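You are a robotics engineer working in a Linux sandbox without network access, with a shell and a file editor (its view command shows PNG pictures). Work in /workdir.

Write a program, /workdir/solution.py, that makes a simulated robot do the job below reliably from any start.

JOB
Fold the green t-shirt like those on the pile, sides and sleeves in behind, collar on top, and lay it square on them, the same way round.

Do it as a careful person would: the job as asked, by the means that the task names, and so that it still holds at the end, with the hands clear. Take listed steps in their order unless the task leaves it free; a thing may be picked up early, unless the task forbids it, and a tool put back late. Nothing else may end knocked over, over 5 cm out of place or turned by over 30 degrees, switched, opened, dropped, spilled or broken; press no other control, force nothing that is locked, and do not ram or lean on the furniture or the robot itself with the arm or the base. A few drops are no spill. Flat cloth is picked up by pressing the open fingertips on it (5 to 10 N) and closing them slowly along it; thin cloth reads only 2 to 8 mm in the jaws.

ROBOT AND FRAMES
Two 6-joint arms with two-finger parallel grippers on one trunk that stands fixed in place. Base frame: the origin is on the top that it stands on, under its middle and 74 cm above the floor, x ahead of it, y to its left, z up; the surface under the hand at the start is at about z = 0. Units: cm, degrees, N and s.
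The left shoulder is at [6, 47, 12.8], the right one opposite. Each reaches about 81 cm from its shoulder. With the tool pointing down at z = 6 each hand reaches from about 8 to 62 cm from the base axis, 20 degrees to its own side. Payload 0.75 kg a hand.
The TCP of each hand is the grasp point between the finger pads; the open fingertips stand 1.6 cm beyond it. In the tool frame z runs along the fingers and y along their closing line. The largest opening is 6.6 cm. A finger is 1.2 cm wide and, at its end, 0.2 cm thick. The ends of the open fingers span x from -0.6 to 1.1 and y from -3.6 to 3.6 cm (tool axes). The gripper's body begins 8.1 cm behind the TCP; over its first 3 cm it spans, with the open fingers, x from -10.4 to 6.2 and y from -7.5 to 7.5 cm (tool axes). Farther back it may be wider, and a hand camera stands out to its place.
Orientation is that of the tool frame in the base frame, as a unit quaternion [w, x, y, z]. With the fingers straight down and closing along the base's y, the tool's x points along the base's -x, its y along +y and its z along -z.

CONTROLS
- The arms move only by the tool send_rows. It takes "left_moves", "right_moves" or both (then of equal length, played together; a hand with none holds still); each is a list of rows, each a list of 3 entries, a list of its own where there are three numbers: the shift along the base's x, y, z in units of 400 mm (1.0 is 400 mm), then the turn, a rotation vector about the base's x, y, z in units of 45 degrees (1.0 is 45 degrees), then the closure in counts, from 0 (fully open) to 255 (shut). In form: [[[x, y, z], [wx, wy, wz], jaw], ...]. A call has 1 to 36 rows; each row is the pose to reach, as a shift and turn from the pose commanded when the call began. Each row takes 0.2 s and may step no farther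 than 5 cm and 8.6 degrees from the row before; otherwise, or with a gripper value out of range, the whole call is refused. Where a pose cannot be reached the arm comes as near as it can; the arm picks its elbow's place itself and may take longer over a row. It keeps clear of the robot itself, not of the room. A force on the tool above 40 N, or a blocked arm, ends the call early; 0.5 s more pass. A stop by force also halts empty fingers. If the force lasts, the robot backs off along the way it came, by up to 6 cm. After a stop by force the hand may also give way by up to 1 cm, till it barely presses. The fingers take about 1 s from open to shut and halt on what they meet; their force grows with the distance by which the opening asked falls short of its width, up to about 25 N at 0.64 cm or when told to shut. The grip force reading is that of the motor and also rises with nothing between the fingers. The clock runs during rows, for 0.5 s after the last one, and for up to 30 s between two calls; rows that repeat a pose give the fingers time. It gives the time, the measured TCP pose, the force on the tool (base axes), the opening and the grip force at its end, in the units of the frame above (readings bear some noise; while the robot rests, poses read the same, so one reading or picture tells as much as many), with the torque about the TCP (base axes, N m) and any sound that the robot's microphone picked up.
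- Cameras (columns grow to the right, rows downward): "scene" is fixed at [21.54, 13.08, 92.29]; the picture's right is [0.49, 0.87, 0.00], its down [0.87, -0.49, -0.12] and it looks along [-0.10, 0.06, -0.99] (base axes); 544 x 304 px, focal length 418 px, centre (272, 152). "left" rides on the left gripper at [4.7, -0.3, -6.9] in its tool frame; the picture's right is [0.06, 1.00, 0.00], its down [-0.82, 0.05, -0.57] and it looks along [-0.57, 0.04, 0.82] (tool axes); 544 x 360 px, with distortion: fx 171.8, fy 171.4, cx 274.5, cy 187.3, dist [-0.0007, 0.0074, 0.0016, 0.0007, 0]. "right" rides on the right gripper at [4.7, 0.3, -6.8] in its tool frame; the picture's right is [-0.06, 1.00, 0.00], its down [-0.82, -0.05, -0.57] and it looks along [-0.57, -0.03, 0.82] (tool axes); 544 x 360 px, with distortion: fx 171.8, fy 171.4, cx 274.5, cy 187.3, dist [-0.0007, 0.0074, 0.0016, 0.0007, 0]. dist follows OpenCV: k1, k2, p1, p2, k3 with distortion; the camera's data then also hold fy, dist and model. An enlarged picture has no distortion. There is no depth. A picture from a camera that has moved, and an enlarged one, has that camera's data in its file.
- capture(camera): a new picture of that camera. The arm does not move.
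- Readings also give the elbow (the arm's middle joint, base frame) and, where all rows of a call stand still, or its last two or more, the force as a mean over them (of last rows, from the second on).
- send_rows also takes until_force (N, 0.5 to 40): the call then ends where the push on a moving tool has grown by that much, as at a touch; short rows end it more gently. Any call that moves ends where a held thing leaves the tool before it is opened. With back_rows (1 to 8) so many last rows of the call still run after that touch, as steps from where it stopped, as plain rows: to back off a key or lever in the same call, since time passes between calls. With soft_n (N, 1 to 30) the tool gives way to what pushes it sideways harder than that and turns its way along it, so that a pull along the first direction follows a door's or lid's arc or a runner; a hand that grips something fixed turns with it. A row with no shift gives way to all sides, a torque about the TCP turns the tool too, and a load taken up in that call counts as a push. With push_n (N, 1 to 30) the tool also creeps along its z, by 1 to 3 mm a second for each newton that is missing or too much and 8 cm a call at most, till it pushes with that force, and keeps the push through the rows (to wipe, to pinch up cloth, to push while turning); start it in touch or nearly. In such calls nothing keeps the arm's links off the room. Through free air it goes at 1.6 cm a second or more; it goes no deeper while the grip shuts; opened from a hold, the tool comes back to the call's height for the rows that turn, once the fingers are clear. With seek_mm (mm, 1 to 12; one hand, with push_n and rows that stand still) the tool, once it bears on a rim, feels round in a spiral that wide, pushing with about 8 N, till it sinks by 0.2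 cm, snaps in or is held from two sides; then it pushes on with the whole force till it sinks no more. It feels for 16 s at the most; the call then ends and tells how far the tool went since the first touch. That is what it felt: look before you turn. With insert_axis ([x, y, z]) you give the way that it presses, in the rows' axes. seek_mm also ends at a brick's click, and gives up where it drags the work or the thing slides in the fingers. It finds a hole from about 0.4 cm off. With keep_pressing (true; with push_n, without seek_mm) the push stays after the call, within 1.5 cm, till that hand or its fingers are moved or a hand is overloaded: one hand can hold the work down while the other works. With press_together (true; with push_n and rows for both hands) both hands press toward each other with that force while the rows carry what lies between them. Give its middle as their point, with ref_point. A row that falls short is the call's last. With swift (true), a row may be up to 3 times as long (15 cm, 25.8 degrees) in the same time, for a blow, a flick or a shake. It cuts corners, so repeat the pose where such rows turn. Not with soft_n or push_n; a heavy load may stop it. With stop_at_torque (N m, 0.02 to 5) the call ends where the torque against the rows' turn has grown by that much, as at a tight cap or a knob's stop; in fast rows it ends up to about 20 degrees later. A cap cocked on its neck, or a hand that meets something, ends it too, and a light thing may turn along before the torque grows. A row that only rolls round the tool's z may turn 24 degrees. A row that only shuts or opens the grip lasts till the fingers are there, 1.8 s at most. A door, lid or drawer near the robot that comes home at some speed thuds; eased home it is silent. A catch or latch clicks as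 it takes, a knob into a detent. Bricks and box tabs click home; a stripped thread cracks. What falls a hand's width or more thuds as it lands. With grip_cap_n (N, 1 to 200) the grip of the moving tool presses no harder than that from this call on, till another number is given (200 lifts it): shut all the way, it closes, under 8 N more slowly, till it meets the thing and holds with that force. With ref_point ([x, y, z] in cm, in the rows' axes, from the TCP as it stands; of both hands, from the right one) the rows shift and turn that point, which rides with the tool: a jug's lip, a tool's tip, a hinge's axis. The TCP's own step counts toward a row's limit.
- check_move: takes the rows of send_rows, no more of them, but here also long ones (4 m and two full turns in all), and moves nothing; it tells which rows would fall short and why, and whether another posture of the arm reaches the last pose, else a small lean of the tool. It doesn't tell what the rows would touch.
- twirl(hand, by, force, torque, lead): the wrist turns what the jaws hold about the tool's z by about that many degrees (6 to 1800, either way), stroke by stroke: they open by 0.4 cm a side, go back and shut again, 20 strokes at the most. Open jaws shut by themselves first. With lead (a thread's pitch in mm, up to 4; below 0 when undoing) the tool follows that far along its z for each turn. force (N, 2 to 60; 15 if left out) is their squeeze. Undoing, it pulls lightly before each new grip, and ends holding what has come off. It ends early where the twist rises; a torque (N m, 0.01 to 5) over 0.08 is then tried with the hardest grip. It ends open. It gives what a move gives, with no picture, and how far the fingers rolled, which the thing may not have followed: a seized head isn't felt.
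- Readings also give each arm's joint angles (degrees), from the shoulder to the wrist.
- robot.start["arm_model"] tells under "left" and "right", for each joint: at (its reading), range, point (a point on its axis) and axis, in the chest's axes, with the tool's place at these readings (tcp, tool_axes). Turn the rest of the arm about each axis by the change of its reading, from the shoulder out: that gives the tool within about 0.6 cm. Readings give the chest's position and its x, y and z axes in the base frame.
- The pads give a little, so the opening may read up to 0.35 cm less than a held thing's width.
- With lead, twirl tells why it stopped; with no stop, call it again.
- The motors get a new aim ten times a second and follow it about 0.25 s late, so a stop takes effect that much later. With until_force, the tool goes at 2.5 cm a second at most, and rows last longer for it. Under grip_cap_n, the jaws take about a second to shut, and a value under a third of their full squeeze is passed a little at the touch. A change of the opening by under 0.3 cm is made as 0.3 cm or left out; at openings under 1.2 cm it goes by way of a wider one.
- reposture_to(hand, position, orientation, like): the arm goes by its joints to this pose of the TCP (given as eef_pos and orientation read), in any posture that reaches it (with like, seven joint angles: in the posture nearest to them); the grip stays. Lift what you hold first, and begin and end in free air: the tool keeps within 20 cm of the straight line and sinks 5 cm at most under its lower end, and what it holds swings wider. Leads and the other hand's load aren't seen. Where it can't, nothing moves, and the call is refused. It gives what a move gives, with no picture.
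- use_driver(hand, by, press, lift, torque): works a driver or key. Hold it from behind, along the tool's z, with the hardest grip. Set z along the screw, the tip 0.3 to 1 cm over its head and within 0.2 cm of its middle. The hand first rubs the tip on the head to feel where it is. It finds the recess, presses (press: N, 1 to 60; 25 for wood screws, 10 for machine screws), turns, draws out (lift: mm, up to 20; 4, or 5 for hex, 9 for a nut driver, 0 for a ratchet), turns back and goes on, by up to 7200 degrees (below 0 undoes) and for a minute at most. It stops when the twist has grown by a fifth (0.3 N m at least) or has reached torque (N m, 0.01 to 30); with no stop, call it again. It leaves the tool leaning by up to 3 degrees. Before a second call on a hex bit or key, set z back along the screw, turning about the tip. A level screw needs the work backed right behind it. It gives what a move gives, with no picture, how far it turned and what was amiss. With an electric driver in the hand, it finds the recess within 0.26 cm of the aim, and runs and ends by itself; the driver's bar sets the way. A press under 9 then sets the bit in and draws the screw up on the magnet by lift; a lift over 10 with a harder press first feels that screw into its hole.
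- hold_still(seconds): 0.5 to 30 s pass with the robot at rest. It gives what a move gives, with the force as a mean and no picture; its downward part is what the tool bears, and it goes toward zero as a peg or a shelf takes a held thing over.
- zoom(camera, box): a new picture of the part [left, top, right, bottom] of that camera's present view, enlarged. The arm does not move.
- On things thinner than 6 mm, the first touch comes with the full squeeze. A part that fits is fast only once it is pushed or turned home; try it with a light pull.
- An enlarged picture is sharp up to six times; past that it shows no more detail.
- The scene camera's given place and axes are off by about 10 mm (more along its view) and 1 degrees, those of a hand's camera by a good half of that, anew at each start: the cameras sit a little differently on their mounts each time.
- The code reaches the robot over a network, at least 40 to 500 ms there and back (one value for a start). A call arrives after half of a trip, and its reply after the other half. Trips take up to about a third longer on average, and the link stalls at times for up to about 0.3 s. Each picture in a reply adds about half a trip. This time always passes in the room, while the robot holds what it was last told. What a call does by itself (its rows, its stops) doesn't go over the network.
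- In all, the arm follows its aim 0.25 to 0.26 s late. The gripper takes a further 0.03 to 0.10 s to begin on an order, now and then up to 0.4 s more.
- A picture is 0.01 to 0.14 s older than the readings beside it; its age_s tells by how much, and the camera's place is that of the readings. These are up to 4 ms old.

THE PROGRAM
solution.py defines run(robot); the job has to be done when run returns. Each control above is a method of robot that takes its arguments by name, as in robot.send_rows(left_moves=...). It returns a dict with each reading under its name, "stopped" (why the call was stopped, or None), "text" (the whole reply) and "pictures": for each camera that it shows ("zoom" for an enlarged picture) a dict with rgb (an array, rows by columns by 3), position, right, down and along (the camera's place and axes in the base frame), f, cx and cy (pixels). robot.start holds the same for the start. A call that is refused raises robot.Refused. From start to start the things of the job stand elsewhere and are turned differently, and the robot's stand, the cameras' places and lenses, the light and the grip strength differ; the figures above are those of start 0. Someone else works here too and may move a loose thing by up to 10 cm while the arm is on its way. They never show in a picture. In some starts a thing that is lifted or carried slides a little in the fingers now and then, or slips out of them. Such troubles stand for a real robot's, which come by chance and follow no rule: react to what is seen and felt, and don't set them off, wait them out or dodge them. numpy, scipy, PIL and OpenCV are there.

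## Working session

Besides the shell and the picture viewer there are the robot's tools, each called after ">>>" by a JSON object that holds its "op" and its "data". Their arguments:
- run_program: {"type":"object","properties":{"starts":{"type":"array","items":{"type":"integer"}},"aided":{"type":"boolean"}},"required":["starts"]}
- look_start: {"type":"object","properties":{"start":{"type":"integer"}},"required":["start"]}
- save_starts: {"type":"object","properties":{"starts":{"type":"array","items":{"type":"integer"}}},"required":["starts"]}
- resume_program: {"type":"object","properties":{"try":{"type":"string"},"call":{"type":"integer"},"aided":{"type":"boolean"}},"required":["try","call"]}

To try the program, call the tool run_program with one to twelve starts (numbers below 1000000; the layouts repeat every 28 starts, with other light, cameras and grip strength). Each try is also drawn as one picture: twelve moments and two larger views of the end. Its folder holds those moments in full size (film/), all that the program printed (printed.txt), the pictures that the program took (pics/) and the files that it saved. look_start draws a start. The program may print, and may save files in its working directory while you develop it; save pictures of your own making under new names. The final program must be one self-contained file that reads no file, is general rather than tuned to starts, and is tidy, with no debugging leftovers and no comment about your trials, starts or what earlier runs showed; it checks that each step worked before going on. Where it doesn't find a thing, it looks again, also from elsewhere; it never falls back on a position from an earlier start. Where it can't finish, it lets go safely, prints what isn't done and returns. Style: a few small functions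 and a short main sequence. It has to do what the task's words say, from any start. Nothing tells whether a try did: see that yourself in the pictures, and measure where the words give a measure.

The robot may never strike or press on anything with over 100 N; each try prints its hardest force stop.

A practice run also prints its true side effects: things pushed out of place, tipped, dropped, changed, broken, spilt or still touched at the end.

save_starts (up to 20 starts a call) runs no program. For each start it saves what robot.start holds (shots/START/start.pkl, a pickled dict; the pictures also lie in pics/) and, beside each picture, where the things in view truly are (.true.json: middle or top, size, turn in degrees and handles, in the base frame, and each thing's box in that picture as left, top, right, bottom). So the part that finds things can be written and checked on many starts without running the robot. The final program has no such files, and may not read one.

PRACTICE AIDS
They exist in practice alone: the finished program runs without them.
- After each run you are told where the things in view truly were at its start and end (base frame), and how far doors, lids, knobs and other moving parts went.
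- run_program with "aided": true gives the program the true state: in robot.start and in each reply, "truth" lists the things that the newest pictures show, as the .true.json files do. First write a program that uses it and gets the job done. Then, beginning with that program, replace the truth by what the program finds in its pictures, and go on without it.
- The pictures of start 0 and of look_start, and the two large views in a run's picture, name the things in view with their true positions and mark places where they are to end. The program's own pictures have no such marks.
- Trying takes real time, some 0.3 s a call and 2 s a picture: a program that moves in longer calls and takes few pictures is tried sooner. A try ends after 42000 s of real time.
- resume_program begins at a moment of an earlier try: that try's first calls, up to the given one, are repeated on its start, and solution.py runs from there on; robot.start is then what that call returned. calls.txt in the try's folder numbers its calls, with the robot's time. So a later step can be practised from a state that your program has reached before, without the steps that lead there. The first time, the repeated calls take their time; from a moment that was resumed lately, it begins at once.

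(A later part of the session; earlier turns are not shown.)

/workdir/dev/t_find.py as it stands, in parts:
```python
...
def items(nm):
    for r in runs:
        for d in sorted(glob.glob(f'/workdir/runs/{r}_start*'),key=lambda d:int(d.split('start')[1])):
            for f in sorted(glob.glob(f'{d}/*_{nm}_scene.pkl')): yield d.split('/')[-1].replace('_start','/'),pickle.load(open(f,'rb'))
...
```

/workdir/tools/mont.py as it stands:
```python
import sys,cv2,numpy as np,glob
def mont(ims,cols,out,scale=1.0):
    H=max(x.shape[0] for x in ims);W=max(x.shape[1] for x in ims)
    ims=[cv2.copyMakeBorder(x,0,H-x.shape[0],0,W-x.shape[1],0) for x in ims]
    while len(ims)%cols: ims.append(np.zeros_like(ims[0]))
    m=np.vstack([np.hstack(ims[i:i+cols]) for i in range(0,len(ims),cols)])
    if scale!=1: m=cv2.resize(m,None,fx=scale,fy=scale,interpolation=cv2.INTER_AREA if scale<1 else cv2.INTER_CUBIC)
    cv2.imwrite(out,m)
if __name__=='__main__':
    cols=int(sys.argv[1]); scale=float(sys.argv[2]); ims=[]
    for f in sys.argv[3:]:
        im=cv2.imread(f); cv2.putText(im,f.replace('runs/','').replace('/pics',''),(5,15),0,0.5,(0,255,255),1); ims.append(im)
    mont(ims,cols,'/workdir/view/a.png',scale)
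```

```bash
cd /workdir; python3 dev/t_final.py view/f028.png 028 392,393,394,395,396,397,398,399,400,401,402,403 2>&1 | grep -v -i warn; python3 /tmp/q.py 028 2>&1 | grep -v Warn
```

```text
392 L 0 pile 25.2x16.6 shirt 26.0x16.2 turn   1 out 2.4 | beyond edges: front -1.2 back -0.8  shoulders L -0.9 R -1.9  rear L  2.5 R -0.4
393 L 1 pile 24.4x21.5 shirt 25.6x22.3 turn   4 out 0.6 | beyond edges: front -0.3 back  1.1  shoulders L  2.3 R -1.3  rear L  1.3 R -0.6
394 L 2 pile 23.6x21.0 shirt 24.3x20.5 turn   2 out 0.8 | beyond edges: front -0.1 back  0.3  shoulders L  0.3 R  0.3  rear L -1.1 R  0.0
395 L 3 pile 23.8x21.0 shirt 24.1x20.3 turn   0 out 0.9 | beyond edges: front -0.6 back  0.6  shoulders L  1.0 R -0.5  rear L -0.0 R -1.7
396 L 4 pile 24.1x21.1 shirt 24.3x22.1 turn   2 out 0.5 | beyond edges: front -0.1 back -0.1  shoulders L  0.8 R  0.7  rear L -0.5 R -0.1
397 L 5 pile 23.9x20.6 shirt 24.5x21.0 turn   1 out 0.6 | beyond edges: front -0.7 back  0.9  shoulders L  1.3 R  0.0  rear L  0.4 R -0.4
398 L 6 pile 24.1x20.9 shirt 25.1x21.4 turn   1 out 0.5 | beyond edges: front  0.1 back  0.7  shoulders L  0.4 R  0.6  rear L -0.3 R  0.2
399 L 7 pile 23.4x20.2 shirt 24.8x20.9 turn  -1 out 0.8 | beyond edges: front  0.4 back  0.6  shoulders L  0.7 R  1.1  rear L  0.2 R -0.2
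400 L 8 pile 24.0x21.2 shirt 24.8x20.8 turn  -2 out 0.8 | beyond edges: front  0.4 back  0.2  shoulders L  0.3 R  0.2  rear L -0.2 R -1.0
401 L 9 pile 23.6x20.6 shirt 25.3x22.1 turn  -1 out 0.7 | beyond edges: front  0.0 back  1.3  shoulders L  1.3 R  1.3  rear L  0.4 R  0.0
402 L10 pile 23.7x20.7 shirt 23.6x21.4 turn   2 out 0.3 | beyond edges: front -0.2 back -0.0  shoulders L  0.9 R  0.2  rear L -0.1 R -0.0
403 L11 pile 23.9x20.6 shirt 24.6x22.1 turn   1 out 1.4 | beyond edges: front  0.3 back  0.3  shoulders L  1.6 R  1.7  rear L -0.3 R  0.4
start392 L 0 -0.0  0.0   0 | -0.0  0.0   0 | f  2.4 a  nan ( nan  nan) | f  1.5 a  nan ( nan  nan) | f -0.1 a -0.3 (-0.3  nan) [139, 142, 144, 147, 156, 157]
start393 L 1 -0.0 -0.0  -0 | -0.0 -0.0  -0 | f  1.0 a  3.0 ( 3.0  nan) | f  0.2 a  1.1 ( nan -1.1) | f -0.2 a  1.0 ( 1.4 -0.7) [96, 99, 102, 105, 114, 115]
start394 L 2 -0.0  0.0   0 | -0.0 -0.0  -0 | f  2.0 a  0.4 ( 0.4  nan) | f  1.0 a  0.2 ( 0.2  nan) | f  0.0 a -0.3 (-0.3  0.3) [95, 98, 100, 103, 112, 113]
start395 L 3  0.0 -0.0  -0 | -0.0  0.0  -0 | f  0.8 a -0.3 (-0.3  nan) | f  0.5 a -0.1 (-0.1  nan) | f -0.5 a  0.2 ( 0.2  nan) [95, 98, 100, 103, 112, 113]
start396 L 4  0.0  0.0  -0 | -0.1  0.0  -0 | f  0.5 a  0.4 ( 0.4  nan) | f  0.5 a  0.2 ( 0.2  nan) | f  0.2 a -0.1 (-0.1  nan) [97, 100, 102, 105, 114, 115]
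start397 L 5 -0.0 -0.0   0 | -0.0  0.0   0 | f  1.0 a -0.1 ( 0.2  0.3) | f  0.5 a  0.0 ( 0.4  0.3) | f -0.8 a  0.0 ( 0.4  0.3) [95, 98, 100, 103, 112, 113]
start398 L 6  0.0 -0.0   0 | -0.0 -0.0   0 | f  1.0 a -0.1 (-0.1  nan) | f  0.5 a -0.3 (-0.3  nan) | f  0.0 a -0.2 (-0.3  0.1) [118, 121, 123, 126, 135, 136]
start399 L 7 -0.0 -0.0   0 | -0.0 -0.0   0 | f  1.8 a -0.2 ( 0.3  0.6) | f  1.5 a -0.1 ( 0.4  0.6) | f  0.5 a -0.7 (-0.1  1.4) [98, 102, 104, 107, 116, 117]
start400 L 8  0.0 -0.0   0 | -0.0 -0.0  -0 | f  0.5 a -0.6 (-0.6  nan) | f  0.5 a -0.3 (-0.3  nan) | f  0.2 a -0.1 (-0.1  nan) [97, 100, 102, 105, 114, 115]
start401 L 9  0.0 -0.0   0 | -0.0 -0.0  -0 | f  2.8 a  0.4 ( 0.4  nan) | f  1.5 a  0.7 ( 0.7  nan) | f  0.2 a -0.6 ( 0.4  1.6) [97, 100, 102, 105, 114, 115]
start402 L10  0.0 -0.0   0 | -0.0  0.0   0 | f  1.5 a  0.2 ( 0.2  nan) | f  0.8 a -0.1 ( 0.2  0.3) | f -0.2 a -0.2 ( 0.2  0.6) [94, 97, 99, 102, 111, 112]
start403 L11 -0.0 -0.0   0 | -0.0 -0.0  -0 | f  1.2 a -1.2 (-0.3  2.1) | f  0.8 a -0.9 ( 0.7  2.4) | f  0.5 a -0.6 ( 1.1  2.4) [95, 98, 100, 103, 112, 113]
```

View /workdir/view/f028.png

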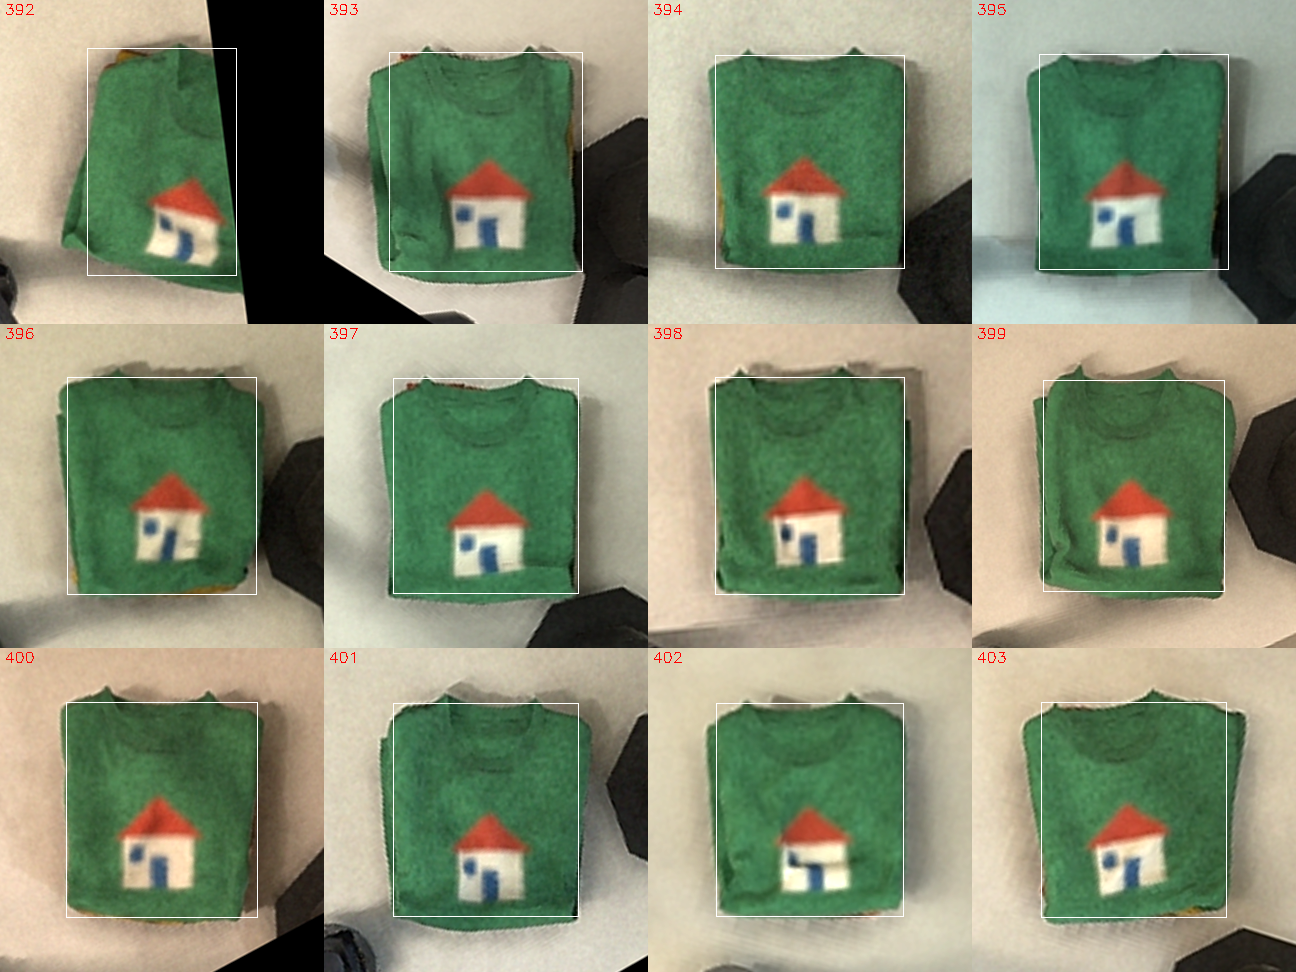

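View /workdir/runs/028_start392/film.png

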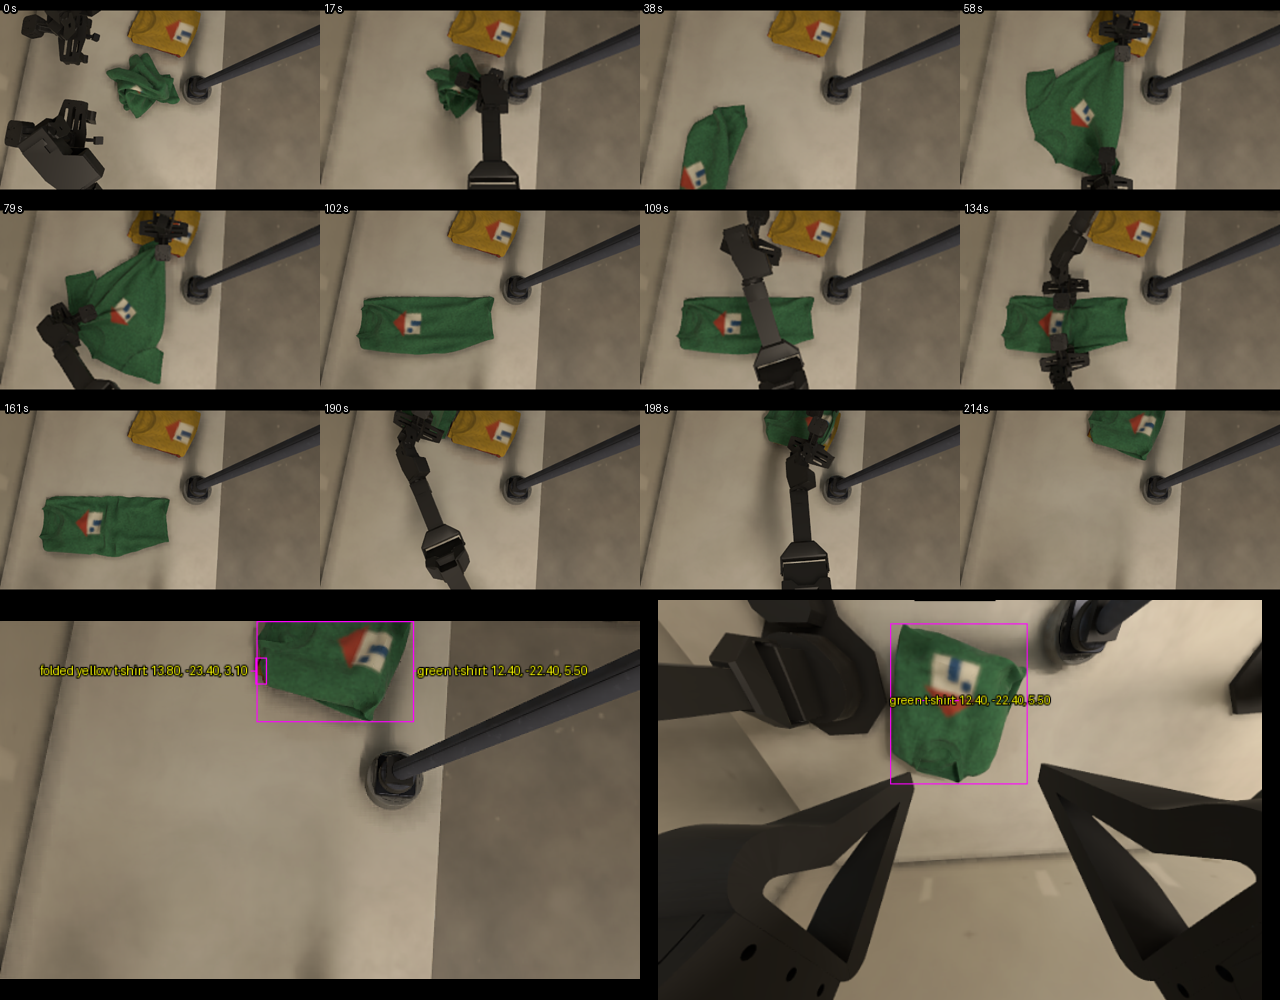

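View /workdir/runs/028_start403/film.png

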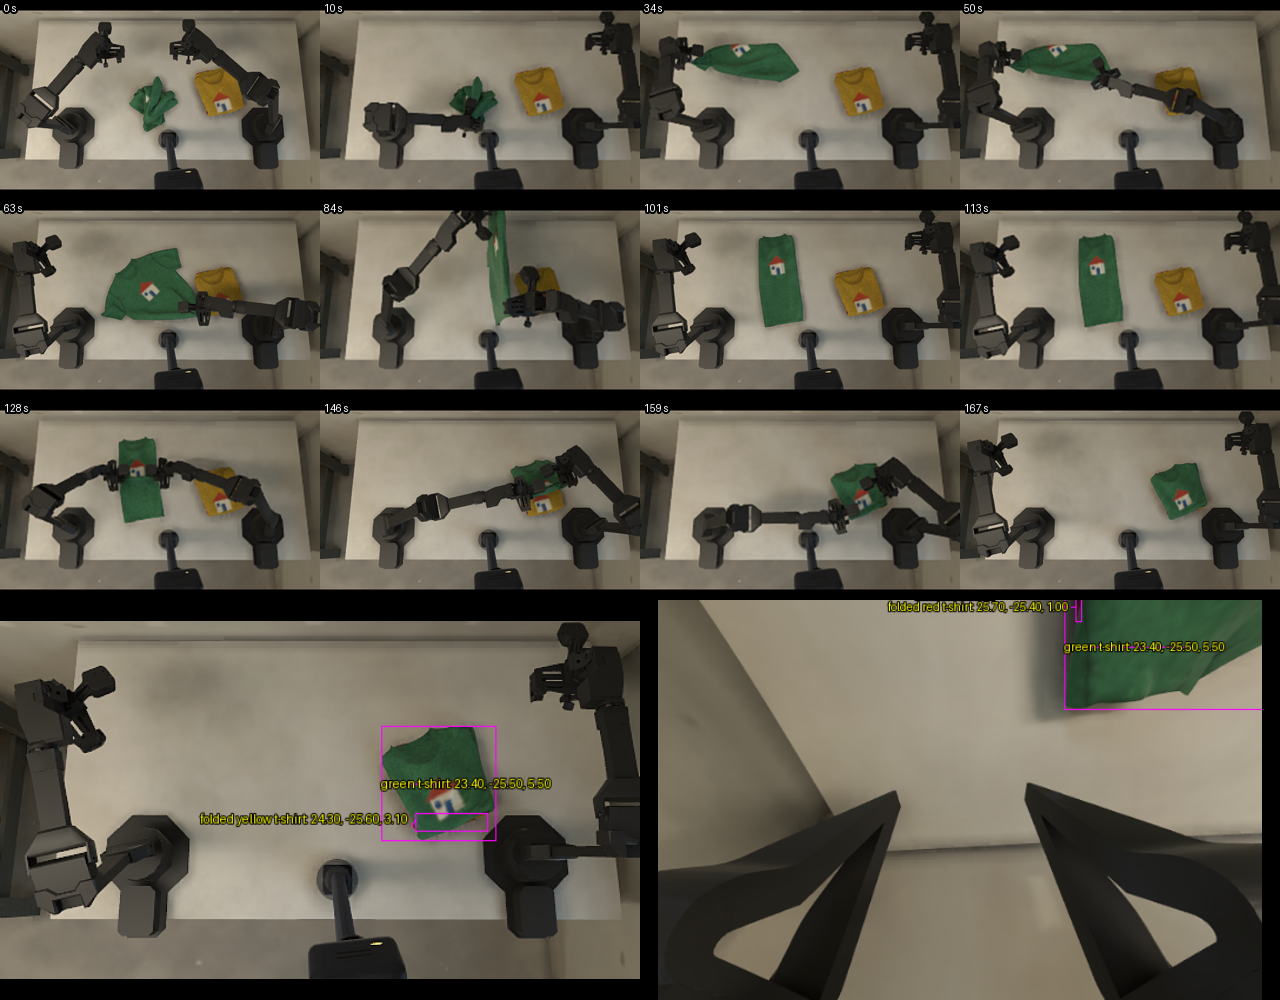

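```bash
cd /workdir; ls runs/028_start392/pics/*.png | xargs -n1 basename | tr '\n' ' '; echo; ls runs/028_start403/pics/*.png | xargs -n1 basename | tr '\n' ' '; echo; python3 dev/t_strips2.py view/b.png runs/028_* 2>&1 | grep -v -i warn; python3 - <<'E'
import numpy as np
D={392:((12.4,-22.4),(25.6,-26.7),(13.8,-23.4),-106),393:((4.5,-24.1),(17.1,-22.2),(6.1,-25.1),-77),394:((12.9,-23.5),(24.5,-20.5),(13.7,-23.0),-81),
395:((12.6,-24.7),(24.6,-23.2),(13.7,-25.1),-90),396:((13.7,-25.8),(25.6,-29.6),(14.1,-25.5),-104),397:((15.9,-22.1),(26.2,-15.5),(16.8,-21.9),-60),
398:((15.1,-23.9),(27.9,-25.4),(16.4,-23.8),-106),399:((12.9,-23.8),(25.5,-27.9),(14.2,-24.4),-115),400:((19.7,-23.9),(32.3,-24.7),(20.1,-24.0),-95),
401:((9.6,-21.2),(22.0,-25.8),(11.1,-21.7),-109),402:((20.9,-9.7),(33.0,-8.8),(21.9,-9.6),-92),403:((23.4,-25.5),(34.6,-19.4),(24.3,-25.6),-74)}
for s,(m,n,c,y) in D.items():
    a=np.radians(y+90); R=np.array([[np.cos(a),np.sin(a)],[-np.sin(a),np.cos(a)]])
    print(s,'middle',(R@np.subtract(m,c)).round(1),'neck',(R@np.subtract(n,c)).round(1))
E
```

```text
000_left.png 000_right.png 000_scene.png 002_left.png 003_right.png 004_scene.png 006_right.png 009_scene.png 013_left.png 017_left.png 027_scene.png 030_right.png 034_right.png 044_scene.png 047_left.png 051_left.png 063_scene.png 064_scene.png 065_scene.png 067_right.png 071_left.png 072_right.png 076_scene.png 080_left.png 081_right.png 086_left.png 087_right.png 094_scene.png 098_left.png 099_right.png 103_left.png 104_right.png 112_scene.png 116_left.png 117_right.png 121_left.png 122_right.png 139_scene.png 142_scene.png 144_scene.png 147_scene.png 156_scene.png 157_scene.png 159_right.png 
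000_left.png 000_right.png 000_scene.png 002_left.png 003_right.png 004_scene.png 006_scene.png 009_left.png 013_left.png 023_scene.png 026_right.png 030_right.png 040_scene.png 043_left.png 047_left.png 059_scene.png 060_scene.png 061_scene.png 065_left.png 066_right.png 070_scene.png 074_left.png 075_right.png 080_left.png 081_right.png 095_scene.png 098_scene.png 100_scene.png 103_scene.png 112_scene.png 113_scene.png 
028_start392  w 19.7 out 0.5 print aside -0.5 turn  -3 | widths 18.6 19.7 19.8 19.0 16.2 | mid -0.5 -0.0  0.1 -0.2 -1.4
028_start393  w 19.5 out 2.7 print aside -0.8 turn   0 | widths 19.1 19.4 19.6 19.6 20.1 | mid -0.2 -0.0  0.0 -0.1 -0.7
028_start394  w 18.8 out 1.4 print aside  0.7 turn   1 | widths 18.8 18.8 18.9 18.5 18.0 | mid -0.3  0.0  0.1 -0.1 -0.6
028_start395  w 18.8 out 0.6 print aside -0.0 turn   1 | widths 18.8 18.7 18.8 18.6 18.4 | mid -0.1  0.0  0.1 -0.0 -0.4
028_start396  w 19.6 out 2.2 print aside -0.2 turn  -2 | widths 19.5 19.6 19.7 19.5 19.1 | mid -0.3 -0.0  0.1 -0.1 -0.7
028_start397  w 19.3 out 0.8 print aside -0.6 turn   1 | widths 19.0 19.3 19.4 19.3 18.9 | mid -0.3 -0.0  0.1 -0.1 -0.5
028_start398  w 19.7 out 1.3 print aside -0.1 turn   1 | widths 19.2 19.7 19.8 19.7 19.4 | mid -0.3 -0.0  0.1 -0.1 -0.6
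028_start399  w 18.7 out 0.3 print aside  0.5 turn   3 | widths 18.4 18.8 18.8 18.5 18.2 | mid -0.2 -0.0  0.2 -0.1 -0.4
028_start400  w 19.6 out 0.9 print aside  0.2 turn   2 | widths 19.1 19.6 19.8 19.6 19.6 | mid -0.2  0.0  0.2 -0.1 -0.4
028_start401  w 19.4 out 0.8 print aside -0.2 turn   0 | widths 18.7 19.0 19.5 20.0 20.1 | mid -0.2  0.0 -0.0 -0.1 -0.3
028_start402  w 19.5 out 2.0 print aside -0.0 turn  -1 | widths 18.1 19.1 19.8 19.8 19.7 | mid -0.6  0.1  0.1 -0.2 -0.7
028_start403  w 19.8 out 0.8 print aside  0.3 turn   3 | widths 18.5 19.6 20.2 20.4 19.9 | mid -0.4 -0.0  0.2 -0.2 -0.6
392 middle [-1.6  0.6] neck [12.3  0.1]
393 middle [-1.3  1.3] neck [11.4  0.4]
394 middle [-0.9 -0.4] neck [11.1  0.8]
395 middle [-1.1  0.4] neck [10.9  1.9]
396 middle [-0.3 -0.4] neck [12.2 -1.2]
397 middle [-0.9  0.3] neck [11.3  0.8]
398 middle [-1.2 -0.5] neck [11.5  1.6]
399 middle [-1.4 -0. ] neck [11.7  1.6]
400 middle [-0.4  0.1] neck [12.2  0.4]
401 middle [-1.6 -0. ] neck [11.6 -0.3]
402 middle [-1.  -0.1] neck [11.1  1.2]
403 middle [-0.8  0.3] neck [11.6  3.1]
```

```bash
cd /workdir && cmp solution.py src_027/final.py && echo "same as tested build" && python3 -m py_compile solution.py && echo compiles && wc -l solution.py && grep -nE "open\(|imread|imwrite|np\.load|np\.save|pickle|truth|DEBUG|TODO" solution.py; ls -d runs/028_* | tr '\n' ' '; echo; ls runs/028_*392* 
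```

```text
same as tested build
compiles
1080 solution.py
runs/028_start392 runs/028_start393 runs/028_start394 runs/028_start395 runs/028_start396 runs/028_start397 runs/028_start398 runs/028_start399 runs/028_start400 runs/028_start401 runs/028_start402 runs/028_start403 
calls.txt
film
film.png
pics
printed.txt
solution.py
```

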